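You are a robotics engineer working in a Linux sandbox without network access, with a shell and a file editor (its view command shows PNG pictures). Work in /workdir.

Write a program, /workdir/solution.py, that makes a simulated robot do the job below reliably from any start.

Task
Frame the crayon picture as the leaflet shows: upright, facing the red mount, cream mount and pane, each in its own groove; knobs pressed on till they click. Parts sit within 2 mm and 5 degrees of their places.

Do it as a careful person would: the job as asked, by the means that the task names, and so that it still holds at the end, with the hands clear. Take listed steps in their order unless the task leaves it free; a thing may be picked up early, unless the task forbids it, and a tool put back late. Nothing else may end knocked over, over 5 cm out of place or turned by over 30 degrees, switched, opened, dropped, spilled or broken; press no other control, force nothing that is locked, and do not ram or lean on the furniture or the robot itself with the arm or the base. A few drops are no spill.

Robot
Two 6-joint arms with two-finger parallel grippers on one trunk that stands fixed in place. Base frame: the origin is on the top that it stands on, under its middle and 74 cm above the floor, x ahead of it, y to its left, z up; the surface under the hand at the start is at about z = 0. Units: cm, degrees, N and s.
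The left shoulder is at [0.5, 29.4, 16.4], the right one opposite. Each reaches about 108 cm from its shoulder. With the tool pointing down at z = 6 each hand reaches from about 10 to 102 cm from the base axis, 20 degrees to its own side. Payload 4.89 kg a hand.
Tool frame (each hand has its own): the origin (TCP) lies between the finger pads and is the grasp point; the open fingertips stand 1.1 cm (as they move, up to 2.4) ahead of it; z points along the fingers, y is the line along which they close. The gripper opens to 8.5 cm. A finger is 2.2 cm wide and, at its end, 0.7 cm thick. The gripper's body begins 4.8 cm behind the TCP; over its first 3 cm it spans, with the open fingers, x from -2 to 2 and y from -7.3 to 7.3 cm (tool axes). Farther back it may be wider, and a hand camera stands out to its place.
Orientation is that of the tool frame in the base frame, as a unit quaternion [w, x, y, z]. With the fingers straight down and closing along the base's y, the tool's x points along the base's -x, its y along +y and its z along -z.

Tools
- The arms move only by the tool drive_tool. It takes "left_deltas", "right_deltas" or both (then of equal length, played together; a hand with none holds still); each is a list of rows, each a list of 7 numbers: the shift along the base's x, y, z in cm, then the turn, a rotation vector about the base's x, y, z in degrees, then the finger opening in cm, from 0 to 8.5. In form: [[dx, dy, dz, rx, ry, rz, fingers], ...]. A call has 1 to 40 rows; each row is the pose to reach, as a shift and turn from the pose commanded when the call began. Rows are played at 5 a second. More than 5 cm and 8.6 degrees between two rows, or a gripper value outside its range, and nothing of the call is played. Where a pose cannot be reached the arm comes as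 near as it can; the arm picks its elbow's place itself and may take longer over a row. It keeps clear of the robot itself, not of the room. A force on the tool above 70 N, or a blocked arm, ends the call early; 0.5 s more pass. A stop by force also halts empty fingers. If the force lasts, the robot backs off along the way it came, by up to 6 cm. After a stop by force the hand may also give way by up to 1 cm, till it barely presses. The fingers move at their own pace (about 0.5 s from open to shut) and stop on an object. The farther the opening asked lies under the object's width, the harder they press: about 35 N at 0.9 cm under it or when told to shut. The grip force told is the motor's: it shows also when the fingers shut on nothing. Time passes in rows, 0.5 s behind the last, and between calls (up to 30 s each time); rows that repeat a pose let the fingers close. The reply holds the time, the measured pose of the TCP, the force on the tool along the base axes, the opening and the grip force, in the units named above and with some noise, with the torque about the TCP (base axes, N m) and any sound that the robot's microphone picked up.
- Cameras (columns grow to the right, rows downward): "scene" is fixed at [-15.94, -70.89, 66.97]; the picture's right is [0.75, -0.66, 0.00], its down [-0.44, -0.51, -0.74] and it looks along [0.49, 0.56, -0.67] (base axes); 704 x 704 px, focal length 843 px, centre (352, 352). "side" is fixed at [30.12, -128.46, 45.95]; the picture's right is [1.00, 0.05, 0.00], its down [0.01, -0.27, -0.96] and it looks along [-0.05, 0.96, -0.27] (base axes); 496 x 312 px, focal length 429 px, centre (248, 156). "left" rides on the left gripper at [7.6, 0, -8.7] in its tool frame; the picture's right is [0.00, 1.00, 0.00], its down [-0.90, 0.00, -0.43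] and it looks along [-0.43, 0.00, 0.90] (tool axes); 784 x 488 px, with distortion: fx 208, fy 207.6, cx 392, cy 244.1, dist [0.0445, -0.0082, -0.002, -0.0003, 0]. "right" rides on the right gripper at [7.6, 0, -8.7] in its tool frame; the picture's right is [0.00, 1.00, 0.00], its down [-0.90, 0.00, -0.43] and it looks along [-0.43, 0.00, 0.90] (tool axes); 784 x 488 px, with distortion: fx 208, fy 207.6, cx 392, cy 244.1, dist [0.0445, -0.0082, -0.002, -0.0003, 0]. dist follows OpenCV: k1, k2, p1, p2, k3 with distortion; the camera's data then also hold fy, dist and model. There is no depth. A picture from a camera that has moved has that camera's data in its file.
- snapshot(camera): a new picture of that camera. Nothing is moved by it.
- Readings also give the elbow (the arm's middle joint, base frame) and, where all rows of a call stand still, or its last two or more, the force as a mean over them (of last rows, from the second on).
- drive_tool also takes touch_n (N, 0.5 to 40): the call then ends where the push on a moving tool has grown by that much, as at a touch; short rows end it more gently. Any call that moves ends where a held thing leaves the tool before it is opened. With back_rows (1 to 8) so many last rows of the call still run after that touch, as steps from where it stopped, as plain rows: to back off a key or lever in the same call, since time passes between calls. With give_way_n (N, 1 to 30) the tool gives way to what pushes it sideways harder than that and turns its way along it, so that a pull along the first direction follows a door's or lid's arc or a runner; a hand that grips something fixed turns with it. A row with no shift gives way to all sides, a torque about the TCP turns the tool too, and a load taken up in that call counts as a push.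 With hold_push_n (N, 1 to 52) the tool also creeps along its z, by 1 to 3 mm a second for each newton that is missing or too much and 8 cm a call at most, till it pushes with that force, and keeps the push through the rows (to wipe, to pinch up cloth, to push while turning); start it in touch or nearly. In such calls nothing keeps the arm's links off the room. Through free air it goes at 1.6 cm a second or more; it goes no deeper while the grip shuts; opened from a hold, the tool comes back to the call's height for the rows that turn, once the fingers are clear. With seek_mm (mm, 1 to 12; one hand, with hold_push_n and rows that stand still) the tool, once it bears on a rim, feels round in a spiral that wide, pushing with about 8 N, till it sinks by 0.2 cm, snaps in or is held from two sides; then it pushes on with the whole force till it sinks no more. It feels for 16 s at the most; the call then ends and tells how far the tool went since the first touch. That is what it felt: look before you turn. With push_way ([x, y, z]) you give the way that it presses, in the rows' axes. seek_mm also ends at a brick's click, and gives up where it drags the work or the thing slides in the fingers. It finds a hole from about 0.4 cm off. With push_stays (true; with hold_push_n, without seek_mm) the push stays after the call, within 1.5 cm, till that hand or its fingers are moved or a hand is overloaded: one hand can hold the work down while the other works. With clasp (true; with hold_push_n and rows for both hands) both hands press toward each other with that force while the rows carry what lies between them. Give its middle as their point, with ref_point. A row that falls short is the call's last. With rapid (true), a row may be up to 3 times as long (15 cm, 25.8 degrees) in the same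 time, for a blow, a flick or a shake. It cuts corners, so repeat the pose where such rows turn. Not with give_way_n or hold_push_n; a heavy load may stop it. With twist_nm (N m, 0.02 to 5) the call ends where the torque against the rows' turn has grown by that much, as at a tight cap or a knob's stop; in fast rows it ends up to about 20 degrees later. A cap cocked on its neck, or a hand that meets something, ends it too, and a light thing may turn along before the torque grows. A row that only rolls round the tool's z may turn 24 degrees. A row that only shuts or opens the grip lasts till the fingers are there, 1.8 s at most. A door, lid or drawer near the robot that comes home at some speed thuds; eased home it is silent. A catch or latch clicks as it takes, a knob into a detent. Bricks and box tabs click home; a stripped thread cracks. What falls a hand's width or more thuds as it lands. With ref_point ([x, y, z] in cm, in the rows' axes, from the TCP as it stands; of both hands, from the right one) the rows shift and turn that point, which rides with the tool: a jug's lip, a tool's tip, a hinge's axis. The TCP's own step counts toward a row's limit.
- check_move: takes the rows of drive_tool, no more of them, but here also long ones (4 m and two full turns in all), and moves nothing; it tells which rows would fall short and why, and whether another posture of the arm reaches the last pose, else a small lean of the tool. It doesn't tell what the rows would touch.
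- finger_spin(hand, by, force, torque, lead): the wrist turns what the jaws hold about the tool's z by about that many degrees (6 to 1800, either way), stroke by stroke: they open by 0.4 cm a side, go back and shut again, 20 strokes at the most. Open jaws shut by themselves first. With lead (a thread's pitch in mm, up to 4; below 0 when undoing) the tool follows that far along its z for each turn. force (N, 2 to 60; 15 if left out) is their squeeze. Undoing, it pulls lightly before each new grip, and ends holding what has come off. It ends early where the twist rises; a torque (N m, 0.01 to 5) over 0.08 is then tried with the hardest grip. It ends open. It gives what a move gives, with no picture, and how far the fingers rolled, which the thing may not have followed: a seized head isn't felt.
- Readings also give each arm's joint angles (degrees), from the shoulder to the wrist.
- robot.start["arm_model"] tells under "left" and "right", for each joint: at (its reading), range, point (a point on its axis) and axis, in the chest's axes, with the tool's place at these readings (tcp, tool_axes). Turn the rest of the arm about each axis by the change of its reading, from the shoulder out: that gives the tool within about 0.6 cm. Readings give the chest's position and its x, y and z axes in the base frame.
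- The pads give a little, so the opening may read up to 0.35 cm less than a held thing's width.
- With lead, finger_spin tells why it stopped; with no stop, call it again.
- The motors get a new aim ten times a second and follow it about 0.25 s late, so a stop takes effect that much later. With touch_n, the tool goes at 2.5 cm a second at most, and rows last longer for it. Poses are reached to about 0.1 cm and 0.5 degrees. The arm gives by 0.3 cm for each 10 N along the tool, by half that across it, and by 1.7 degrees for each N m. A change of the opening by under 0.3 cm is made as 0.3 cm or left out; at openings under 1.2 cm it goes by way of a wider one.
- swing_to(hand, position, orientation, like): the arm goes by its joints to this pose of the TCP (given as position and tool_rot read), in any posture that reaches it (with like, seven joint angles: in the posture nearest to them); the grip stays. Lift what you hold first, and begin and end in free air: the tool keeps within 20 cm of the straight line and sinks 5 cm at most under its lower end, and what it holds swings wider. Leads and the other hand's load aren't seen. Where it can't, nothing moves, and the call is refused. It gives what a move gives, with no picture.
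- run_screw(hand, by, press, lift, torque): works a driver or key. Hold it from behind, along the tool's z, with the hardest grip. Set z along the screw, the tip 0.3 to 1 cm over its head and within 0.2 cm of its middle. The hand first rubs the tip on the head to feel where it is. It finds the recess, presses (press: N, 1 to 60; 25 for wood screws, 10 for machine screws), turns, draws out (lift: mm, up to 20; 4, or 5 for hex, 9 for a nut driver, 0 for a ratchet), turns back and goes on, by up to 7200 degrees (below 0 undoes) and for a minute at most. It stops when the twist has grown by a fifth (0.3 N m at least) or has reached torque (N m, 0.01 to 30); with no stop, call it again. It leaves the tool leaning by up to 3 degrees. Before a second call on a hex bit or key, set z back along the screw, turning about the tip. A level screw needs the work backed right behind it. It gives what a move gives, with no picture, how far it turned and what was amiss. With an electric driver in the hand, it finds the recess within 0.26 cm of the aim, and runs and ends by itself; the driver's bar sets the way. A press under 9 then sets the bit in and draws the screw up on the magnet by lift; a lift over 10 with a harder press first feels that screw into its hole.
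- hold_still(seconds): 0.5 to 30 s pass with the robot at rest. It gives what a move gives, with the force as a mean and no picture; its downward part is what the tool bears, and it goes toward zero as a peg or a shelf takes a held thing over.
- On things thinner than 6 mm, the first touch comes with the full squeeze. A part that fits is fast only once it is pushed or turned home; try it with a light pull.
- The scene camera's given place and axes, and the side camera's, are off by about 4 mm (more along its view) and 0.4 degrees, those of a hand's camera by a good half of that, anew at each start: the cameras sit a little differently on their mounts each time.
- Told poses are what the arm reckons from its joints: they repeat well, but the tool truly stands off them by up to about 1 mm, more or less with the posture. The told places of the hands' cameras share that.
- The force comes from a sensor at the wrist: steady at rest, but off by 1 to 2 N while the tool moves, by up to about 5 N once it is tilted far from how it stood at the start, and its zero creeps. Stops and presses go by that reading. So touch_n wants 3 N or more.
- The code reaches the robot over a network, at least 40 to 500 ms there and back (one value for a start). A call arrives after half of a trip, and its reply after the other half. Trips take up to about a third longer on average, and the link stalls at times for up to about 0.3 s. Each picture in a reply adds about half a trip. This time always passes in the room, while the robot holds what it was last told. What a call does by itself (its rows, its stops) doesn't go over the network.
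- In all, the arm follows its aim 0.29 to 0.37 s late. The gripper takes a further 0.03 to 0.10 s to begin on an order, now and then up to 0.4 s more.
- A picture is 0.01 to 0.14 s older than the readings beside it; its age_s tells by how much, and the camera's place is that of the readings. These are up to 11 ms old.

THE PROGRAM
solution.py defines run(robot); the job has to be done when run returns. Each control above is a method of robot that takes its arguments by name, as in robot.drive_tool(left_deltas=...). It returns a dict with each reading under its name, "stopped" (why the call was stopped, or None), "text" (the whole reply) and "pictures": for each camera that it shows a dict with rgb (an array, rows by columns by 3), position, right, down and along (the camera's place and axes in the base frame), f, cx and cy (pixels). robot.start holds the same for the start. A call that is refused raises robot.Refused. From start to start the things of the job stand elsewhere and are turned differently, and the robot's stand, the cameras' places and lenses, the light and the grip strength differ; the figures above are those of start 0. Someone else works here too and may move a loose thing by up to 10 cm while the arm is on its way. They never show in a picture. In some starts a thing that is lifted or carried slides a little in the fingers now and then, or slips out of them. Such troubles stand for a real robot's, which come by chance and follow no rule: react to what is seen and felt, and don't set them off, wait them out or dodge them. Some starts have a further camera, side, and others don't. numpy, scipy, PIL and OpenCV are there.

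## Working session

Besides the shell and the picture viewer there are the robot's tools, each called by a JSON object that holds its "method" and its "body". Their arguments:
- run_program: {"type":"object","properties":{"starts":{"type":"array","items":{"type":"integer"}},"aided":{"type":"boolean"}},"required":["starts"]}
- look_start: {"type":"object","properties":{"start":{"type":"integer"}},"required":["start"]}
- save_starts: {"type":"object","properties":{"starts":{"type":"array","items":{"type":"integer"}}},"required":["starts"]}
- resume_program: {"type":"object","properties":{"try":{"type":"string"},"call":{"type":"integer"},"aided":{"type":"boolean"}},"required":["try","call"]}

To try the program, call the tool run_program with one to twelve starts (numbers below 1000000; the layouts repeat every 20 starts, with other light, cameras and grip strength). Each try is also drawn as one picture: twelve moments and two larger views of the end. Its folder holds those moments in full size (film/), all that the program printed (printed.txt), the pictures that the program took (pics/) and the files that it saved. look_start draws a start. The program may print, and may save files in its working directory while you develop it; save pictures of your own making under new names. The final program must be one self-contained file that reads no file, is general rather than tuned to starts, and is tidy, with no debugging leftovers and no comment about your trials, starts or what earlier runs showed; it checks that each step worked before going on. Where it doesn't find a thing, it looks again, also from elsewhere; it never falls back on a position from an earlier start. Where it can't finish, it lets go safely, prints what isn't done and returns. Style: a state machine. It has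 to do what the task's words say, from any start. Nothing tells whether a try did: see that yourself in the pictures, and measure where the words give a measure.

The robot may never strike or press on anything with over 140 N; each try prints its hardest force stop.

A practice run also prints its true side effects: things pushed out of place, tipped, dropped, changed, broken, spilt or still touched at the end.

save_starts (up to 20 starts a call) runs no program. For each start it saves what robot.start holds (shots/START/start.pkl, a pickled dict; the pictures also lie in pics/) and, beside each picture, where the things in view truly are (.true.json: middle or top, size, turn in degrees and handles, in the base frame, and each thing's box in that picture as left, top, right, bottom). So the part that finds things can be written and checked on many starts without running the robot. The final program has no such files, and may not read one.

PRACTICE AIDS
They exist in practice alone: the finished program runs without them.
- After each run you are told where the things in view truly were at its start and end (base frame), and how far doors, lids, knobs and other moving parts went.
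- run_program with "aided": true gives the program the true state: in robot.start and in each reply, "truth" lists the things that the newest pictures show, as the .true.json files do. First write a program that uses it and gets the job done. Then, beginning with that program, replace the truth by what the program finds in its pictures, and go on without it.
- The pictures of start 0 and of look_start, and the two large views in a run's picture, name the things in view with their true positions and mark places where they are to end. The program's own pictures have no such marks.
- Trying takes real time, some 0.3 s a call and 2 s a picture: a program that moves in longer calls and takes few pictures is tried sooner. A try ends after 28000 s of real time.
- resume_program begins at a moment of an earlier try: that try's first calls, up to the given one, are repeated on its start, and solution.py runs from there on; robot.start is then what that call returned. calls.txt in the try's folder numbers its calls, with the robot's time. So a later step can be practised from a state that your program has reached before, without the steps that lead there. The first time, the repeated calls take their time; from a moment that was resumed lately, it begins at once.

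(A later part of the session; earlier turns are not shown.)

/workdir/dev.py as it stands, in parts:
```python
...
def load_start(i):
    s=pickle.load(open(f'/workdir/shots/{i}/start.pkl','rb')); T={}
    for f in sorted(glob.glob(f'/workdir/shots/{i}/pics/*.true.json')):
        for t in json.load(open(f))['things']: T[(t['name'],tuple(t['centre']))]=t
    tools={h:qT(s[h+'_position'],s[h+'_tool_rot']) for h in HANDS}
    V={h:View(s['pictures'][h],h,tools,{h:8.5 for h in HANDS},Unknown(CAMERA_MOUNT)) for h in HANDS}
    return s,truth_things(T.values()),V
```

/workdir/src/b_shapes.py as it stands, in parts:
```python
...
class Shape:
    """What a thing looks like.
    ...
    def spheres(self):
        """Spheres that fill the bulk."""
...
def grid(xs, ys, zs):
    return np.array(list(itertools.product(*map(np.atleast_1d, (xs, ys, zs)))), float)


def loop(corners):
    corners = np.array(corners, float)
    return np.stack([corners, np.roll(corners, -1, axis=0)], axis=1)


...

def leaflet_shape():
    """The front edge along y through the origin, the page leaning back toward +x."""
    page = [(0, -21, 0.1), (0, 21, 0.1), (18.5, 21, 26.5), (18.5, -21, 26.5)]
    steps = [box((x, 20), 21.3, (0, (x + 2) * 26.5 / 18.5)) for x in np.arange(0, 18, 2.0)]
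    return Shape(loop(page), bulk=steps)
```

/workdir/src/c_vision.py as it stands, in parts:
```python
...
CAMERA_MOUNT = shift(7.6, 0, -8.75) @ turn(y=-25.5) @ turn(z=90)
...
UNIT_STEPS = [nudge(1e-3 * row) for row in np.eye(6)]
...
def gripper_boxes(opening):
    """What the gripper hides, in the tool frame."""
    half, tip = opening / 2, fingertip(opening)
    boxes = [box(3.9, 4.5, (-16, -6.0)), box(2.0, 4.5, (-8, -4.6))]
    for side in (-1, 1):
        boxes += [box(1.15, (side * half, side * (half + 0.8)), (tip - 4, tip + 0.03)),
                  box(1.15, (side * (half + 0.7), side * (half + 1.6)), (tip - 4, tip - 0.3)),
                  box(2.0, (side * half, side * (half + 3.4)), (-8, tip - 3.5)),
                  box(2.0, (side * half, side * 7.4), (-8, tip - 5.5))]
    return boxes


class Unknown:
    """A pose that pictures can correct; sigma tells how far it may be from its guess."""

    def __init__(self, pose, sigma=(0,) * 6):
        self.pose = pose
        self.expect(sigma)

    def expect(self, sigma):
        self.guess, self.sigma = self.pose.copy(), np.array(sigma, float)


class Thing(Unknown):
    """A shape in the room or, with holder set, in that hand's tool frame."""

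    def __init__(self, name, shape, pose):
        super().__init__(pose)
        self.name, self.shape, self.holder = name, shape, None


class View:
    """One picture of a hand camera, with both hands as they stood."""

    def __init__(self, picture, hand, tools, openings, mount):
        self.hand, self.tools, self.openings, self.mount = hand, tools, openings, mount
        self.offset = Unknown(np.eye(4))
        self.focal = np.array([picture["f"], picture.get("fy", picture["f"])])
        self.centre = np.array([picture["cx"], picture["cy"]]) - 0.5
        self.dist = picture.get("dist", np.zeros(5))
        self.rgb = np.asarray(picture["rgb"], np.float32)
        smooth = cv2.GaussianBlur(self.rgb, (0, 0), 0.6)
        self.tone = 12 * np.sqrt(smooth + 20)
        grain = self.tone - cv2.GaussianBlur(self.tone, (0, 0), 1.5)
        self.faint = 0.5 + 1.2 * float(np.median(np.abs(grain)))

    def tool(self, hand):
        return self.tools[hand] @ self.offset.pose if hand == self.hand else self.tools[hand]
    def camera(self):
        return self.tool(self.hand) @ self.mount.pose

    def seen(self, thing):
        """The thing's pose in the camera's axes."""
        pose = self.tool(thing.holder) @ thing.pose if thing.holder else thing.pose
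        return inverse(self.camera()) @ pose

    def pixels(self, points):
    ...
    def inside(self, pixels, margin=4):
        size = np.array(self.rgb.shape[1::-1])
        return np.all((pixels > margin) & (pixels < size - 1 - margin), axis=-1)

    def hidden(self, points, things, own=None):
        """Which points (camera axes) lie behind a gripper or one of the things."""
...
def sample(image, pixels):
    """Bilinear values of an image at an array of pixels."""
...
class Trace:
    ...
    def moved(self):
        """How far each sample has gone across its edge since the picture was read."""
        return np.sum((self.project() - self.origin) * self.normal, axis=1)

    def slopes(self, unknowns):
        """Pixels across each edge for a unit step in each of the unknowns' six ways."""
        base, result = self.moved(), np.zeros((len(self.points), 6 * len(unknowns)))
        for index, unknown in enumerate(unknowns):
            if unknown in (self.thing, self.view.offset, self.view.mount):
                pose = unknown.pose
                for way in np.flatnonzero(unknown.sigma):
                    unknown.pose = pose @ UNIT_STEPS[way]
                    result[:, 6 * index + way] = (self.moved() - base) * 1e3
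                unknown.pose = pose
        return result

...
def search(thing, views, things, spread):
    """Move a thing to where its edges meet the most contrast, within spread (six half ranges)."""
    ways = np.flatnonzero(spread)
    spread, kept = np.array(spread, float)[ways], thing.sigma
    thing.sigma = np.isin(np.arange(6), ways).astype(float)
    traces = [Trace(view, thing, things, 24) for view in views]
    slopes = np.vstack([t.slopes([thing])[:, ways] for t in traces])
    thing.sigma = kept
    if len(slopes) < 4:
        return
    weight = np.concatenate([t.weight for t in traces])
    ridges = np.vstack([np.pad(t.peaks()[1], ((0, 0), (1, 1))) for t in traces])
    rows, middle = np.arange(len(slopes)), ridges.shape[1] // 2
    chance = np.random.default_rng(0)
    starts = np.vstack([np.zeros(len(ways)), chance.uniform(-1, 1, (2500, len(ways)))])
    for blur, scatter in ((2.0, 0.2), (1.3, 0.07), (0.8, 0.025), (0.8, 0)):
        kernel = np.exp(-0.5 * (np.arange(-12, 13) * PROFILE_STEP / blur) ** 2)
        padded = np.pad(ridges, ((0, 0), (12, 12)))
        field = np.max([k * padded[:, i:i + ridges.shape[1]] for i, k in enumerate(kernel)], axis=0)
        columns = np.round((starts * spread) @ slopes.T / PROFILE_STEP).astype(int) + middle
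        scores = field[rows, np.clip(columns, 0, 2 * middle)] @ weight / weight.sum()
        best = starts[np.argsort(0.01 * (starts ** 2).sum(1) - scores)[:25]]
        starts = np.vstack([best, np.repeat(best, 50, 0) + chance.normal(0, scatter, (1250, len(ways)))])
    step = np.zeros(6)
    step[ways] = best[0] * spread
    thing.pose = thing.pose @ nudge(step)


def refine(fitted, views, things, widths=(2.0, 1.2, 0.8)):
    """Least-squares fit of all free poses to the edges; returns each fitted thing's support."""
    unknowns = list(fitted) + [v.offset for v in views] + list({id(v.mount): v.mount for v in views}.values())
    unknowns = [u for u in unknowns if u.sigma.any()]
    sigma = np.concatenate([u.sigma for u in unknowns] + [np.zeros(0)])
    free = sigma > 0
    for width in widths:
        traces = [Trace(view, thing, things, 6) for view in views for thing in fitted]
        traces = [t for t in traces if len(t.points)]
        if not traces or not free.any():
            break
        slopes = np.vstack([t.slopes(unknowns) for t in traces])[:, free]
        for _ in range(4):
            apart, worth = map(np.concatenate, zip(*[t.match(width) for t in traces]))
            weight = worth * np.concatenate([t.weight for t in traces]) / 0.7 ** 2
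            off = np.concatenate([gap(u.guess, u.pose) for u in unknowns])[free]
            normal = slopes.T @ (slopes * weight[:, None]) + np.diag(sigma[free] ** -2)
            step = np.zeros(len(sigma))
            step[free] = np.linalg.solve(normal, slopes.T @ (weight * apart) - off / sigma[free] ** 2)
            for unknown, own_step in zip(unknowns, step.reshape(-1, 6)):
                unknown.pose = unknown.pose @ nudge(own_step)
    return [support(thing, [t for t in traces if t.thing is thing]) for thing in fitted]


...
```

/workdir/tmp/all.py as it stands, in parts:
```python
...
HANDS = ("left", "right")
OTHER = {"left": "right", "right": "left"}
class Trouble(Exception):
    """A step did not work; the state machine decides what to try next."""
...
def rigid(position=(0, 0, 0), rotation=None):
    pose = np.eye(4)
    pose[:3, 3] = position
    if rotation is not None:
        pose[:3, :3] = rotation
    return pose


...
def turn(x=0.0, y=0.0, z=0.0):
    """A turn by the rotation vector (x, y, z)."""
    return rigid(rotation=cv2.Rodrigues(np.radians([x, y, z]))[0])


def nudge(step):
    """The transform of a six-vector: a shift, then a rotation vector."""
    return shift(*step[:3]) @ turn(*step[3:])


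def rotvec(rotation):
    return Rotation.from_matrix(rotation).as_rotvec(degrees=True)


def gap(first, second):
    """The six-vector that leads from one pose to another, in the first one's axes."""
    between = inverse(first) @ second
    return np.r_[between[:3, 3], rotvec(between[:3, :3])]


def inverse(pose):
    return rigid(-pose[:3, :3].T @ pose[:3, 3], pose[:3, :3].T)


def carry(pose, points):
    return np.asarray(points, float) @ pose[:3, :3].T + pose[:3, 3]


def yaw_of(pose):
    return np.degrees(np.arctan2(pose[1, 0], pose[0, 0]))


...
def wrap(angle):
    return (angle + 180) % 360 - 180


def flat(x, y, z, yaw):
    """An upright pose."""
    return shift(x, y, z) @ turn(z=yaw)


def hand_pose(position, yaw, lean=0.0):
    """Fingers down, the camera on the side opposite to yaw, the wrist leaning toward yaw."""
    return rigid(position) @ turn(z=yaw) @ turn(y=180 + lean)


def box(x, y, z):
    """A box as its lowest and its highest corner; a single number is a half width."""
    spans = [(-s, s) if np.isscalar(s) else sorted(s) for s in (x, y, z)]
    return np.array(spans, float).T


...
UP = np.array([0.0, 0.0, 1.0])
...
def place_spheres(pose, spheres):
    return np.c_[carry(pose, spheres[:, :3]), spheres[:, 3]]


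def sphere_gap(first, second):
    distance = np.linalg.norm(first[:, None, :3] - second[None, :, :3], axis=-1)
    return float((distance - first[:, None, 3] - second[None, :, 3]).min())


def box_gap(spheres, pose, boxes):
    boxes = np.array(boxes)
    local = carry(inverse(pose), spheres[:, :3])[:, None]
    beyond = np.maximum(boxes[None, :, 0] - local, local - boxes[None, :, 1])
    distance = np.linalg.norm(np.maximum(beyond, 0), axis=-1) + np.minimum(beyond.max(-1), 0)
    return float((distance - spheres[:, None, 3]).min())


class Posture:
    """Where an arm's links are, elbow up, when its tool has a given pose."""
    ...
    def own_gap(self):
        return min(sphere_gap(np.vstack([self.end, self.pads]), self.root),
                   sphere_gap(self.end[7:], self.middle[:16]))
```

View /workdir/tmp/a.png

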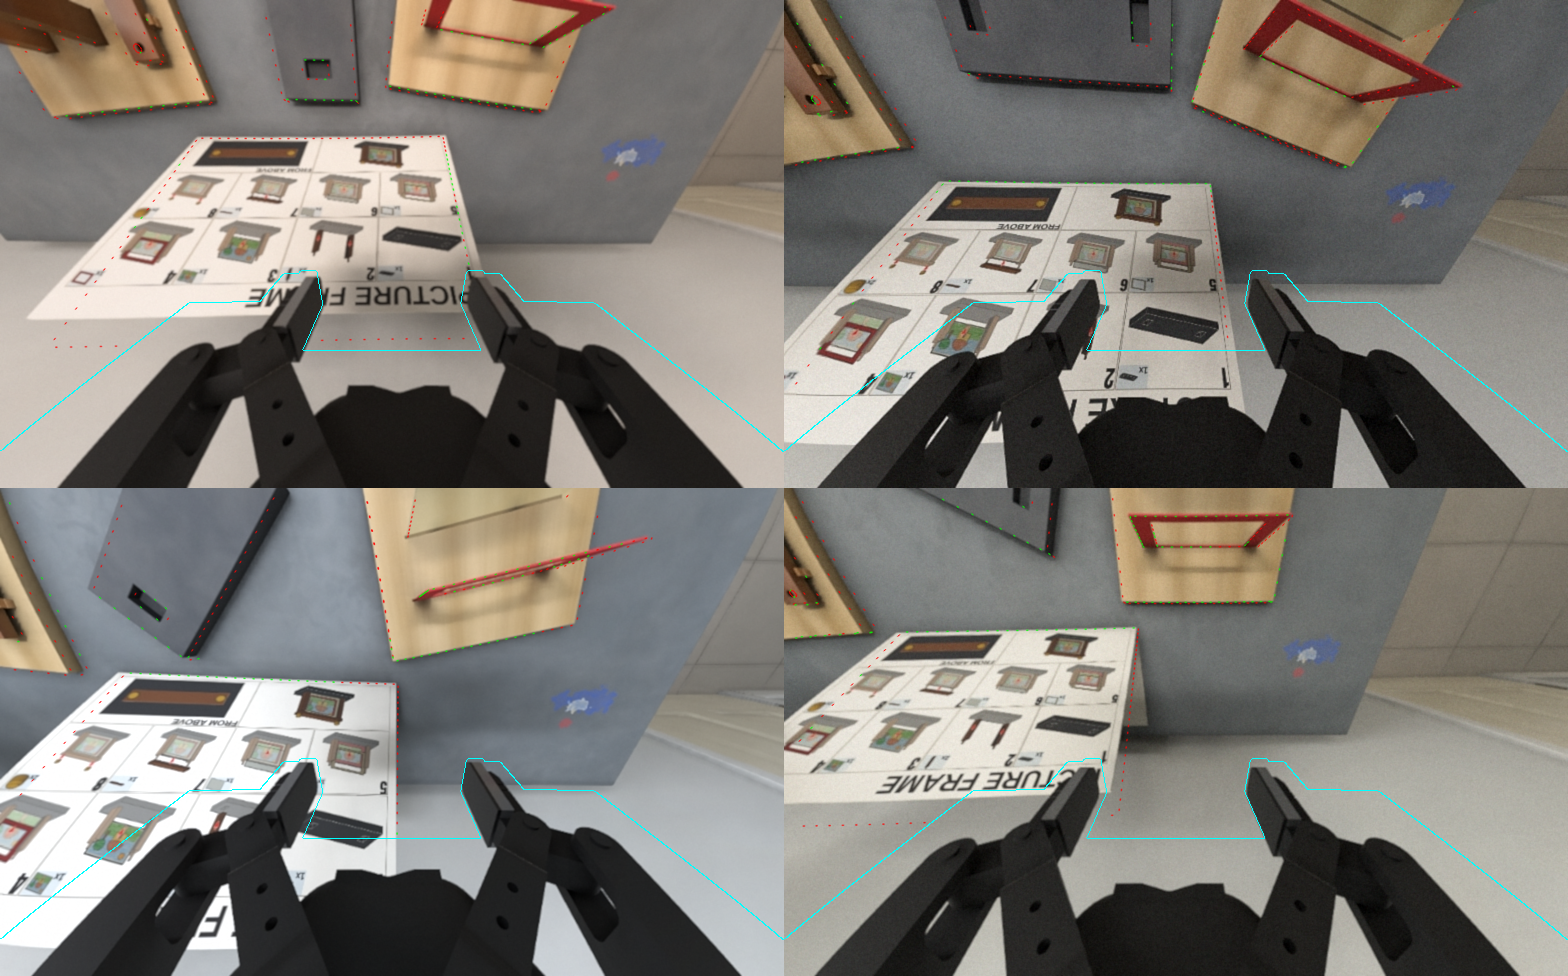

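```bash
cd /workdir && python3 - <<'EOF'
import re
p='src/b_shapes.py'; s=open(p).read()
s=s[:s.index('def leaflet_shape')]+'''def leaflet_shape():
    """The front edge along y through the origin, the page leaning back toward +x."""
    page = np.array([(0, -21, 0.1), (0, 21, 0.1), (14, 21, 26.5), (14, -21, 26.5)])
    steps = [box((x, 20), 21.3, (0, (x + 2) * 26.5 / 14)) for x in np.arange(0, 14, 2.0)]
    margin = np.array([(0.53 * z, y, z) for z in (1.5, 6) for y in (-20.2, -1, 20.2)])
    return Shape(loop(page), bulk=steps,
                 marks=[("white", margin), ("grey", grid(-1.2, (-15, -5, 5, 15), 0)),
                        ("not white", grid(1.5, (-23, 23), 1.5)), ("edge x", grid(0, np.linspace(-19, 19, 9), 0))])
'''
open(p,'w').write(s)
p='src/c_vision.py'; s=open(p).read()
a=s.index('class Unknown'); b=s.index('class View')
s=s[:a]+'''class Unknown:
    """A pose that pictures can correct; sigma tells how far it may be from its guess."""

    def __init__(self, pose, sigma=(0,) * 6):
        self.pose, self.pivot = pose, np.eye(4)
        self.expect(sigma)

    def expect(self, sigma):
        self.guess, self.sigma = self.pose.copy(), np.array(sigma, float)

    def stepped(self, step):
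        return self.pose @ self.pivot @ step @ inverse(self.pivot)

    def strayed(self):
        return gap(self.guess @ self.pivot, self.pose @ self.pivot)


class Thing(Unknown):
    """A shape whose pose is given in the room, on its parent thing, or in a hand's tool frame."""

    def __init__(self, name, shape, pose, parent=None):
        super().__init__(pose)
        self.name, self.shape, self.parent = name, shape, parent

    def world(self, tools=None):
        if self.parent in HANDS:
            return tools[self.parent] @ self.pose
        return self.pose if self.parent is None else self.parent.world() @ self.pose


'''+s[b:]
s=s.replace('''        pose = self.tool(thing.holder) @ thing.pose if thing.holder else thing.pose
        return inverse(self.camera()) @ pose
''','''        return inverse(self.camera()) @ thing.world({hand: self.tool(hand) for hand in HANDS})
''')
s=s.replace("if unknown in (self.thing, self.view.offset, self.view.mount):","if unknown in (self.thing, self.thing.parent, self.view.offset, self.view.mount):")
s=s.replace('''                    unknown.pose = pose @ UNIT_STEPS[way]
                    result[:, 6 * index + way] = (self.moved() - base) * 1e3
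                unknown.pose = pose
''','''                    unknown.pose = unknown.stepped(UNIT_STEPS[way])
                    result[:, 6 * index + way] = (self.moved() - base) * 1e3
                    unknown.pose = pose
''')
s=s.replace("thing.pose = thing.pose @ nudge(step)","thing.pose = thing.stepped(nudge(step))")
s=s.replace("gap(u.guess, u.pose) for u in unknowns","u.strayed() for u in unknowns")
s=s.replace("unknown.pose = unknown.pose @ nudge(own_step)","unknown.pose = unknown.stepped(nudge(own_step))")
s=s.replace("box(3.9, 4.5, (-16, -6.0)), box(2.0, 4.5, (-8, -4.6))","box(3.9, 4.5, (-16, -6.8)), box(2.0, 4.5, (-8, -4.8))")
s=s.replace("        self.faint = 0.5 + 1.2 * float(np.median(np.abs(grain)))\n","        self.faint = 0.5 + 1.2 * float(np.median(np.abs(grain)))\n        self.colours = None\n")
open(p,'w').write(s)
EOF
cat > src/d_find.py <<'EOF'


# --------------------------------------------------------------------------
# Finding things anywhere on the table
# --------------------------------------------------------------------------

CELL = 0.3
TABLE_X, TABLE_Y = np.arange(2, 70, CELL), np.arange(-78, 72, CELL)


def ramp(value, zero, one):
    return np.clip((value - zero) / (one - zero), 0, 1)


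def colours(view):
    """How much each pixel has of each of the kit's colours, with the table taken as grey."""
    if view.colours is None:
        tones = np.log(cv2.GaussianBlur(view.rgb, (0, 0), 0.8) + 4)
        upper = tones[:len(tones) // 2:3, ::3].reshape(-1, 3)
        upper = upper[upper.mean(1) > np.log(50)]
        vivid = np.ptp(upper, axis=1)
        tones = tones - np.median(upper[vivid <= np.percentile(vivid, 25)], axis=0)
        red, yellow, light = tones[..., 0] - tones[..., 1], tones[..., 1] - tones[..., 2], tones.mean(2)
        dull = np.maximum(np.abs(red), np.abs(yellow))
        found = {
            "wood": ramp(yellow, 0.1, 0.2) * ramp(red - 0.75 * yellow, 0.05, 0) * ramp(light, -0.6, -0.3),
            "walnut": ramp(red, 0.08, 0.18) * ramp(red - 0.68 * yellow, -0.03, 0.04) * ramp(red, 0.85, 0.7),
            "brass": ramp(yellow, 0.38, 0.55) * ramp(red - 0.45 * yellow, 0.06, -0.02) * ramp(light, -1.2, -0.8),
            "red": ramp(red, 0.5, 0.8),
            "grey": ramp(dull, 0.16, 0.08) * ramp(light, 0.4, 0.2),
            "white": ramp(dull, 0.22, 0.14) * ramp(light, 0.1, 0.35),
            "cream": ramp(yellow, 0.1, 0.17) * ramp(red - 0.5 * yellow, 0.04, 0),
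            "sky": ramp(red + yellow, -0.02, -0.12),
            "grass": ramp(red, 0, -0.1) * ramp(yellow, 0.15, 0.35),
        }
        found.update({"not " + name: 1 - found[name] for name in ("brass", "white")})
        view.colours = {name: value.astype(np.float32) for name, value in found.items()}
    return view.colours


def colour_share(colour, thing, points, views, things):
    """The mean of a colour over those of a thing's points that the views show, or None."""
    values = []
    for view in views:
        seen = carry(view.seen(thing), points)
        pixels = view.pixels(seen)
        clear = view.inside(pixels) & ~view.hidden(seen, [t for t in things if t is not thing])
        values += list(sample(colours(view)[colour], pixels)[clear])
    return float(np.mean(values)) if values else None


def looks_right(thing, views, things):
    """How well the thing's colours are shown where it is thought to be, from 0 to 1."""
    shares = [colour_share(cue, thing, points, views, things)
              for cue, points in thing.shape.marks if not cue.startswith("edge")]
    return min((share for share in shares if share is not None), default=0.0)


class TopView:
    """Pictures laid out on level planes over the table, to slide shapes over."""

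    def __init__(self, views):
        self.views, self.planes, self.maps = views, {}, {}

    def plane(self, height):
        if height not in self.planes:
            x, y = np.meshgrid(TABLE_X, TABLE_Y, indexing="ij")
            layers = []
            for view in self.views:
                points = carry(inverse(view.camera()), np.stack([x, y, np.full_like(x, height)], -1))
                pixels = view.pixels(points)
                clear = np.kron(~view.hidden(points[::3, ::3], []), np.ones((3, 3), bool))[:len(x), :x.shape[1]]
                clear = ndimage.binary_erosion(clear & view.inside(pixels), iterations=2)
                layers.append((view, pixels, clear.astype(np.float32)))
            self.planes[height] = layers
        return self.planes[height]

    def fuse(self, height, layers):
        weights = [clear for _, _, clear in self.plane(height)]
        return (sum(w * layer for w, layer in zip(weights, layers)) + 0.003) / (sum(weights) + 0.01)

    def colour(self, name, height):
        if (name, height) not in self.maps:
            layers = [sample(colours(view)[name], pixels) for view, pixels, _ in self.plane(height)]
            self.maps[name, height] = self.fuse(height, layers)
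        return self.maps[name, height]

    def edge(self, direction, height):
        """How clearly an edge runs across the direction (degrees) at or next to each cell."""
        if ("edge", height) not in self.maps:
            tensors = []
            for view, pixels, _ in self.plane(height):
                dx, dy = np.gradient(sample(view.tone, pixels) / view.faint, axis=(0, 1))
                tensors.append([cv2.blur(t.mean(2), (2, 2)) for t in (dx * dx - dy * dy, 2 * dx * dy)])
            self.maps["edge", height] = tensors
        c, s = float(np.cos(np.radians(2 * direction))), float(np.sin(np.radians(2 * direction)))
        energies = [np.maximum(c * a + s * b, 0) for a, b in self.maps["edge", height]]
        return self.fuse(height, [cv2.dilate(e / (e + 6), np.ones((3, 3), np.uint8)) for e in energies])

    def candidates(self, shape, rest, yaws, count=4):
        """The likeliest poses of a shape that lies as rest says, turned by one of the yaws."""
        best = np.zeros((len(TABLE_X), len(TABLE_Y)), np.float32)
        best_yaw, border = np.zeros_like(best), 90
        for yaw in yaws:
            pose, score = turn(z=yaw) @ rest, 1.0
            for cue, points in shape.marks:
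                points, total = carry(pose, points), 0.0
                for height in set(np.round(points[:, 2], 1)):
                    if cue.startswith("edge"):
                        axis = pose[:3, "xy".index(cue[-1])]
                        field = self.edge(np.degrees(np.arctan2(axis[1], axis[0])), height)
                    else:
                        field = self.colour(cue, height)
                    field = np.pad(field, border)
                    level = points[np.round(points[:, 2], 1) == height]
                    for i, j in np.round(level[:, :2] / CELL).astype(int) + border:
                        total = total + field[i:i + best.shape[0], j:j + best.shape[1]]
                score = score * total / len(points)
            best_yaw[score > best] = yaw
            best = np.maximum(best, score)
        best = best ** (1 / len(shape.marks))
        result = []
        for _ in range(count):
            i, j = np.unravel_index(cv2.blur(best, (2, 2)).argmax(), best.shape)
            if best[i, j] > 0.25:
                result.append(flat(TABLE_X[i], TABLE_Y[j], 0, best_yaw[i, j]) @ rest)
            best[max(i - 9, 0):i + 10, max(j - 9, 0):j + 10] = 0
        return result
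EOF
cat > src/f_rig.py <<'EOF'


# --------------------------------------------------------------------------
# Moving and looking
# --------------------------------------------------------------------------

ROOM_MARGIN, LOAD_MARGIN, OWN_MARGIN, ARM_MARGIN = 1.2, 0.5, 4.3, 4.0
FARTHEST_X = 68.0
DOWN = turn(y=180)


def split_pose(pose):
    """A tool pose as x, y, z, the two parts of its swing from straight down, and its yaw."""
    axis = np.cross(-UP, pose[:3, 2])
    swing = axis[:2] / max(np.linalg.norm(axis), 1e-9) * np.degrees(np.arccos(np.clip(-pose[2, 2], -1, 1)))
    return np.r_[pose[:3, 3], swing, yaw_of(turn(*-swing) @ pose @ inverse(DOWN))]


def join_pose(values):
    return rigid(values[:3]) @ turn(*values[3:5]) @ turn(z=values[5]) @ DOWN


def strides(waypoints, shift_step, turn_step):
    """Tool poses along a chain of split poses, easing in and out of each leg."""
    poses = []
    for start, end in zip(waypoints, waypoints[1:]):
        size = max(np.linalg.norm((end - start)[:3]) / shift_step,
                   (np.linalg.norm((end - start)[3:5]) + abs(end[5] - start[5])) / turn_step)
        if size > 1e-3:
            speeds = np.r_[0.5, np.ones(int(size)), 0.5]
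            poses += [join_pose(start + (end - start) * t) for t in np.cumsum(speeds) / speeds.sum()]
    return poses


class Rig:
    """The robot with its latest readings, and what is known of the things around it."""

    def __init__(self, robot):
        self.robot, self.reading, self.things = robot, robot.start, []
        self.mounts = {hand: Unknown(CAMERA_MOUNT) for hand in HANDS}
        self.grips = {hand: min(self.opening(hand), 8.5) for hand in HANDS}
        self.shoulders = {hand: np.add(robot.start["arm_model"][hand]["point"][0], robot.start["chest position"])
                          for hand in HANDS}

    # Readings

    def tool(self, hand):
        w, x, y, z = self.reading[hand + "_tool_rot"]
        return rigid(self.reading[hand + "_position"], Rotation.from_quat([x, y, z, w]).as_matrix())

    def tools(self):
        return {hand: self.tool(hand) for hand in HANDS}

    def opening(self, hand):
        return self.reading[hand + "_grip_width"]

    def force(self, hand):
        return np.array(self.reading[hand + "_ft_force"])

    def load(self, hand):
        return next((thing for thing in self.things if thing.parent == hand), None)

    def look(self, hand):
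        picture = self.robot.snapshot(camera=hand)["pictures"][hand]
        axes = Rotation.from_matrix(np.c_[picture["right"], picture["down"], picture["along"]]).as_matrix()
        tools = self.tools()
        tools[hand][:3, :3] = axes @ CAMERA_MOUNT[:3, :3].T
        return View(picture, hand, tools, {h: self.opening(h) for h in HANDS}, self.mounts[hand])

    # Plain moves

    def rows(self, hand, poses, start):
        return [[float(v) for v in (*(pose[:3, 3] - start[:3, 3]), *rotvec(pose[:3, :3] @ start[:3, :3].T),
                                    self.grips[hand])] for pose in poses]

    def drive(self, hand, poses, grip=None, **options):
        """Play the poses; returns why the robot stopped early, or None."""
        if grip is not None:
            self.grips[hand] = grip
        poses, start = list(poses) + [poses[-1]], self.tool(hand)
        while poses:
            turned = [np.linalg.norm(gap(start, pose)[3:]) > 160 for pose in poses[:40]]
            count = turned.index(True) if any(turned) else len(turned)
            self.reading = self.robot.drive_tool(**{hand + "_deltas": self.rows(hand, poses[:count], start)}, **options)
            if self.reading["stopped"]:
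                return self.reading["stopped"]
            poses, start = poses[count:], poses[count - 1]
        return None

    def straight(self, hand, goal, step=1.5, **options):
        """Go in a straight line, step cm a row."""
        start, end = split_pose(self.tool(hand)), split_pose(goal)
        end[5] = start[5] + wrap(end[5] - start[5])
        return self.drive(hand, strides([start, end], step, 4) or [goal], **options)

    def settle(self, hand, goal):
        """Take out the little by which a move misses its goal."""
        for _ in range(3):
            off = gap(self.tool(hand), goal)
            if np.linalg.norm(off[:3]) < 0.04 and np.linalg.norm(off[3:]) < 0.2:
                break
            self.straight(hand, goal)

    def set_grip(self, hand, opening):
        self.drive(hand, [self.tool(hand)] * 3, opening)

    # Moves that keep clear of things

    def posture(self, hand, tool=None, opening=None):
        return Posture(self.shoulders[hand], self.tool(hand) if tool is None else tool,
                       self.opening(hand) if opening is None else opening)

    def others(self, hand):
        """Spheres over the other arm and what it holds."""
        other, load = OTHER[hand], self.load(OTHER[hand])
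        posture = self.posture(other)
        held = [place_spheres(load.world(self.tools()), load.shape.spheres())] if load else []
        return np.vstack([posture.spheres, posture.pads] + held)

    def clearance(self, hand, tool, opening, others, load=None, working_on=None):
        """The room to spare (cm) with the tool at a pose; load is spheres in the tool frame.

        With working_on, that thing and the finger pads are left out: they are meant to touch.
        """
        posture = self.posture(hand, tool, opening)
        if not posture.reached:
            return -99.0
        body = posture.spheres if working_on else np.vstack([posture.spheres, posture.pads])
        spare = [posture.own_gap() - OWN_MARGIN, FARTHEST_X - (body[:, 0] + body[:, 3]).max()]
        moving = body[4:] + (0, 0, 0, ROOM_MARGIN)
        if load is not None:
            load = place_spheres(tool, load)
            spare.append(sphere_gap(load, posture.root) - 2.0)
            moving, body = np.vstack([moving, load + (0, 0, 0, LOAD_MARGIN)]), np.vstack([body, load])
        if others is not None:
            spare.append(sphere_gap(body, others) - ARM_MARGIN)
        spare.append((moving[:, 2] - moving[:, 3]).min())
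        spare += [box_gap(moving, thing.world(), thing.shape.bulk) for thing in self.things
                  if thing is not working_on and thing.parent not in HANDS]
        return min(spare)

    def route(self, hand, goal, opening=None):
        """A chain of split poses that leads the hand clear of everything to goal, or None."""
        opening = max(self.opening(hand), opening or 0)
        others, thing = self.others(hand), self.load(hand)
        load = place_spheres(thing.pose, thing.shape.spheres()) if thing else None
        start, end = split_pose(self.tool(hand)), split_pose(goal)
        first, last = self.posture(hand), self.posture(hand, goal)
        side = np.sign(self.shoulders[hand][1])
        sweep = side * (last.heading - first.heading) + last.roll * -1 + first.roll
        end[5] = start[5] + sweep + wrap(end[5] - start[5] - sweep)

        def spare(pose):
            return self.clearance(hand, pose, opening, others, load)

        if spare(goal) < -0.6:
            return None
        least = min(0.0, spare(goal), max(spare(self.tool(hand)), -4.0)) - 0.1
        chance = np.random.default_rng(1)
        chains = [[start, end]]
        heights = [max(start[2], end[2]) + rise for rise in (0, 4, 8, 13, 19, 26)]
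        for height in heights:
            chains.append([start, np.r_[start[:2], height, start[3:]], np.r_[end[:2], height, end[3:]], end])
        for index in range(40):
            _, up, over, _ = chains[1 + index % len(heights)]
            via = (up + over) / 2 + chance.normal(0, 1, 6) * (10, 10, 3, 8, 8, 20)
            chains.append([start, up, via, over, end] if index % 3 else [start, via, end])
        for chain in chains:
            poses = strides(chain, 1.5, 6)
            order = np.argsort(np.arange(len(poses)) % 5, kind="stable")
            if all(spare(poses[i]) >= least for i in order):
                return chain
        return None

    def travel(self, hand, goal, grip=None):
        """Go to a pose through free air; False if there is no clear way."""
        chain = self.route(hand, goal, grip)
        if chain is None:
            return False
        pace = (2.5, 6.0) if self.load(hand) else (4.0, 8.0)
        stopped = self.drive(hand, strides(chain, *pace) or [goal], grip)
        off = gap(self.tool(hand), goal)
        if stopped or np.linalg.norm(off[:3]) > 0.6 or np.linalg.norm(off[3:]) > 2:
            raise Trouble(f"the {hand} arm did not arrive ({stopped or 'it fell short'})")
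        return True

    def travel_to_any(self, hand, goals, grip=None):
        return any(self.travel(hand, goal, grip) for goal in goals)

    def vantages(self, hand, points, facings, distance, keep_off=None):
        """Clear poses, best first, whose camera sees all the points from about one of the facings."""
        chance, count, centre = np.random.default_rng(2), 12000, np.mean(points, axis=0)
        facings = np.array(facings, float) / np.linalg.norm(facings, axis=1, keepdims=True)
        wanted = facings[chance.integers(len(facings), size=count)]
        ways = wanted + chance.normal(0, 1, (count, 3)) * chance.uniform(0.05, 0.5, (count, 1))
        ways /= np.linalg.norm(ways, axis=1, keepdims=True)
        ranges = distance * chance.uniform(0.9, 1.5, count)
        swings = chance.normal(0, 1, (count, 3)) * (1, 1, 0) * chance.uniform(0, 30, (count, 1))
        yaws = chance.uniform(-180, 180, (count, 1)) * UP
        axes = (Rotation.from_rotvec(swings, degrees=True) * Rotation.from_rotvec(yaws, degrees=True)).as_matrix()
        axes = axes @ DOWN[:3, :3]
        eyes = centre + ways * ranges[:, None]
        seen = (np.array(points)[None] - eyes[:, None]) @ (axes @ CAMERA_MOUNT[:3, :3])
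        across, down = (seen[..., i] / np.maximum(seen[..., 2], 1e-6) for i in (0, 1))
        fits = np.all((np.abs(across) < 1.2) & (down > -0.95) & (down < 0.08), axis=1)
        cost = (np.degrees(np.arccos(np.clip(np.sum(ways * wanted, 1), -1, 1))) + 40 * ranges / distance
                + 0.3 * np.linalg.norm(swings, axis=1) + 10 * np.abs(across).max(1))
        others = self.others(hand) if keep_off is None else keep_off
        order = np.flatnonzero(fits)[np.argsort(cost[fits])]
        found = 0
        for index in order[:1500]:
            pose = rigid(eyes[index] - axes[index] @ CAMERA_MOUNT[:3, 3], axes[index])
            if abs(self.posture(hand, pose).roll) < 150 and self.clearance(hand, pose, 5, others) > 0.7:
                yield pose
                found += 1
                if found == 8:
                    return
EOF
cat > t1.py <<'EOF'
exec(open('dev.py').read())
import time
s,T,V=load_start(0)
for yaw in (0,30,-60):
    P=Posture(np.array([6,42,16.4]),hand_pose((40,20,30),yaw),3);Q=Posture(np.array([6,-42,16.4]),hand_pose((40,-20,30),yaw),3);print(yaw,P.heading,P.roll,Q.heading,Q.roll)
print(split_pose(hand_pose((40,20,30),50,20)),np.abs(join_pose(split_pose(hand_pose((40,20,30),50,20)))-hand_pose((40,20,30),50,20)).max())
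EOF
python3 t1.py
```

```text
0 -13.582474686779463 -13.582474686779463 -13.582474686779463 13.582474686779463
30 -13.582474686779463 -43.582474686779456 -13.582474686779463 -16.417525313220533
-60 -13.582474686779456 46.41752531322054 -13.582474686779463 73.58247468677945
[ 40.     20.     30.    -15.321  12.856  50.   ] 2.220446049250313e-16
```

```bash
cd /workdir; ls; ls src runs; wc -l src/*; cat src/a_base.py src/b_shapes.py
```

```text
dev.py
mont.py
pics
runs
shots
solution.py
src
start0
t1.py
tmp
runs:
002_start0
003_start20
004_start0

src:
a_base.py
b_shapes.py
c_vision.py
d_find.py
e_arm.py
f_rig.py
   85 src/a_base.py
  142 src/b_shapes.py
  263 src/c_vision.py
  128 src/d_find.py
   87 src/e_arm.py
  217 src/f_rig.py
  922 total
import itertools

import cv2
import numpy as np
from scipy import ndimage
from scipy.spatial.transform import Rotation, Slerp

HANDS = ("left", "right")
OTHER = {"left": "right", "right": "left"}


class Trouble(Exception):
    """A step did not work; the state machine decides what to try next."""


# --------------------------------------------------------------------------
# Rigid transforms (4 x 4, cm and degrees)
# --------------------------------------------------------------------------

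def rigid(position=(0, 0, 0), rotation=None):
    pose = np.eye(4)
    pose[:3, 3] = position
    if rotation is not None:
        pose[:3, :3] = rotation
    return pose


def shift(x=0.0, y=0.0, z=0.0):
    return rigid((x, y, z))


def turn(x=0.0, y=0.0, z=0.0):
    """A turn by the rotation vector (x, y, z)."""
    return rigid(rotation=cv2.Rodrigues(np.radians([x, y, z]))[0])


def nudge(step):
    """The transform of a six-vector: a shift, then a rotation vector."""
    return shift(*step[:3]) @ turn(*step[3:])


def rotvec(rotation):
    return Rotation.from_matrix(rotation).as_rotvec(degrees=True)


def gap(first, second):
    """The six-vector that leads from one pose to another, in the first one's axes."""
    between = inverse(first) @ second
    return np.r_[between[:3, 3], rotvec(between[:3, :3])]


def inverse(pose):
    return rigid(-pose[:3, :3].T @ pose[:3, 3], pose[:3, :3].T)


def carry(pose, points):
    return np.asarray(points, float) @ pose[:3, :3].T + pose[:3, 3]


def yaw_of(pose):
    return np.degrees(np.arctan2(pose[1, 0], pose[0, 0]))


def tilt_of(pose):
    return np.degrees(np.arccos(np.clip(pose[2, 2], -1, 1)))


def wrap(angle):
    return (angle + 180) % 360 - 180


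def flat(x, y, z, yaw):
    """An upright pose."""
    return shift(x, y, z) @ turn(z=yaw)


def hand_pose(position, yaw, lean=0.0):
    """Fingers down, the camera on the side opposite to yaw, the wrist leaning toward yaw."""
    return rigid(position) @ turn(z=yaw) @ turn(y=180 + lean)


def box(x, y, z):
    """A box as its lowest and its highest corner; a single number is a half width."""
    spans = [(-s, s) if np.isscalar(s) else sorted(s) for s in (x, y, z)]
    return np.array(spans, float).T


# --------------------------------------------------------------------------
# The kit's shapes
# --------------------------------------------------------------------------

class Shape:
    """What a thing looks like.

    lines: straight edges; clouds: convex bodies, of which only the outline counts;
    solids: boxes that hide what lies behind; bulk: boxes to keep clear of;
    marks: pairs of a cue (a colour or an edge) and the points that show it.
    """

    def __init__(self, lines=(), clouds=(), solids=(), bulk=None, marks=()):
        self.lines = np.array(lines, float).reshape(-1, 2, 3)
        self.clouds, self.solids, self.marks = list(clouds), list(solids), list(marks)
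        self.bulk = self.solids if bulk is None else bulk

    def edges(self, eye):
        """All edges as seen from eye."""
        result = [self.lines]
        for cloud in self.clouds:
            ahead = cloud.mean(0) - eye
            across = np.linalg.svd(ahead[None])[2][1:]
            rays = cloud - eye
            image = 1e3 * (rays @ across.T) / np.maximum(rays @ ahead, 1e-3)[:, None] * np.linalg.norm(ahead)
            result.append(loop(cloud[cv2.convexHull(image.astype(np.float32), returnPoints=False)[:, 0]]))
        return np.concatenate(result)

    def spheres(self):
        """Spheres that fill the bulk."""
        result = []
        for low, high in self.bulk:
            radius = np.clip((high - low).min() / 2, 0.3, 1.2)
            inset = np.minimum(0.7 * radius, (high - low) / 2)
            counts = np.ceil((high - low - 2 * inset) / 2.2).astype(int) + 1
            points = grid(*[np.linspace(a, b, n) for a, b, n in zip(low + inset, high - inset, counts)])
            result.append(np.c_[points, np.full(len(points), radius)])
        return np.vstack(result)


def grid(xs, ys, zs):
    return np.array(list(itertools.product(*map(np.atleast_1d, (xs, ys, zs)))), float)


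def loop(corners):
    corners = np.array(corners, float)
    return np.stack([corners, np.roll(corners, -1, axis=0)], axis=1)


def ring(x, radius, z, count=14):
    angles = np.arange(count) * 2 * np.pi / count
    return np.c_[x + radius * np.cos(angles), radius * np.sin(angles), np.full(count, z)]


def lathe(x, profile):
    return np.vstack([ring(x, radius, z, 20) for radius, z in profile])


def rectangle(x, y, z, middle=0.0):
    return loop([(middle - x, -y, z), (middle + x, -y, z), (middle + x, y, z), (middle - x, y, z)])


def box_edges(x, y, height):
    bottom, top = rectangle(x, y, 0), rectangle(x, y, height)
    return np.concatenate([bottom, top, np.stack([bottom[:, 0], top[:, 0]], axis=1)])


def outline_marks(x, y, z):
    return [("edge x", grid((-x, x), np.linspace(-0.8, 0.8, 7) * y, z)),
            ("edge y", grid(np.linspace(-0.85, 0.85, 9) * x, (-y, y), z))]


BOARD_TOP, RACK_FLOOR = 1.8, 0.6
FOOT_TOP, SOCKET_X, SOCKET_DEPTH = 2.6, 9.0, 1.6
POST_TOP, PEG_TOP, PEG_X = 13.8, 16.4, -0.3
GROOVES = (-1.05, -0.35, 0.35, 1.05)
SHEET_HALF, SHEET_TOP = 8.52, 12.08
RAIL_TOP, RAIL_HOLE_X = 1.4, 9.3
KNOB_TOP = 1.7


def board_shape():
    return Shape(box_edges(12.5, 15, BOARD_TOP), solids=[box(12.5, 15, (0, BOARD_TOP))],
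                 marks=[("wood", grid((-11, -4, 3, 11), (-13.5, -12, -2, 12, 13.5), BOARD_TOP))]
                 + outline_marks(12.5, 15, BOARD_TOP))


def foot_shape():
    sockets = [rectangle(1.05, 1.85, FOOT_TOP, x) for x in (-SOCKET_X, SOCKET_X)]
    return Shape(np.concatenate([box_edges(12.5, 5.5, FOOT_TOP)[4:]] + sockets),
                 solids=[box(12.5, 5.5, (0, FOOT_TOP))],
                 marks=[("grey", grid(np.linspace(-11, 11, 7), (-4, 4), FOOT_TOP)),
                        ("edge x", grid((-10.05, -7.95, 7.95, 10.05), (-0.9, 0.9), FOOT_TOP))]
                 + outline_marks(12.5, 5.5, FOOT_TOP))


def post_shape():
    """Upright on its origin, the grooves facing +x."""
    body = np.delete(box_edges(1, 1.8, POST_TOP), 5, axis=0)
    grooves = [[(1, y + side, 1), (1, y + side, POST_TOP - 1)] for y in GROOVES for side in (-0.135, 0.135)]
    funnels = [[(0.25, -1.3, POST_TOP), (0.25, 1.3, POST_TOP)]]
    peg = lathe(PEG_X, [(0.4, POST_TOP), (0.4, PEG_TOP - 0.1), (0.3, PEG_TOP)])
    solids = [box(1, 1.8, (0, POST_TOP)), box((PEG_X - 0.26, PEG_X + 0.26), 0.26, (POST_TOP, PEG_TOP - 0.1))]
    return Shape(np.concatenate([body, grooves, funnels]), [peg], solids,
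                 marks=[("walnut", grid(0, (-1, 1), z)) for z in (2.5, 7.5, 13)])


def sheet_shape(window=None, clear=False):
    """Upright on its origin; the picture's drawing faces +y."""
    slab = box(SHEET_HALF, 0.09, (0, SHEET_TOP))
    lines, solids = (), [] if clear else [slab]
    if window:
        x, bar = SHEET_HALF - window[0], window[1]
        lines = loop([(-x, 0, bar), (x, 0, bar), (x, 0, SHEET_TOP - bar), (-x, 0, SHEET_TOP - bar)])
        solids = [box((s * (x + 0.1), s * SHEET_HALF), 0.09, (0, SHEET_TOP)) for s in (-1, 1)]
        solids += [box(SHEET_HALF, 0.09, z) for z in ((0, bar - 0.1), (SHEET_TOP - bar + 0.1, SHEET_TOP))]
    return Shape(lines, [grid(*slab.T)], solids, [slab])


def rail_shape():
    holes = [loop(ring(x, 0.46, RAIL_TOP, 10)) for x in (-RAIL_HOLE_X, RAIL_HOLE_X)]
    return Shape(np.concatenate([box_edges(10.6, 1.8, RAIL_TOP)] + holes), solids=[box(10.6, 1.8, (0, RAIL_TOP))],
                 marks=[("walnut", grid(np.linspace(-8, 8, 9), (-0.9, 0.9), RAIL_TOP))]
                 + outline_marks(10.6, 1.8, RAIL_TOP))


def knob_shape():
    body = lathe(0, [(1.02, 0), (1.09, 0.3), (1.09, 1.1), (0.89, 1.55), (0.5, KNOB_TOP)])
    return Shape(clouds=[body], solids=[box(0.7, 0.7, (0.1, 1.4))], bulk=[box(1.1, 1.1, (0, KNOB_TOP))],
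                 marks=[("brass", ring(0, 0.7, 0.9, 10)), ("not brass", ring(0, 2.2, 0.9, 10))])


def leaflet_shape():
    """The front edge along y through the origin, the page leaning back toward +x."""
    page = np.array([(0, -21, 0.1), (0, 21, 0.1), (14, 21, 26.5), (14, -21, 26.5)])
    steps = [box((x, 20), 21.3, (0, (x + 2) * 26.5 / 14)) for x in np.arange(0, 14, 2.0)]
    margin = np.array([(0.53 * z, y, z) for z in (1.5, 6) for y in (-20.2, -1, 20.2)])
    return Shape(loop(page), bulk=steps,
                 marks=[("white", margin), ("grey", grid(-1.2, (-15, -5, 5, 15), 0)),
                        ("not white", grid(1.5, (-23, 23), 1.5)), ("edge x", grid(0, np.linspace(-19, 19, 9), 0))])
```

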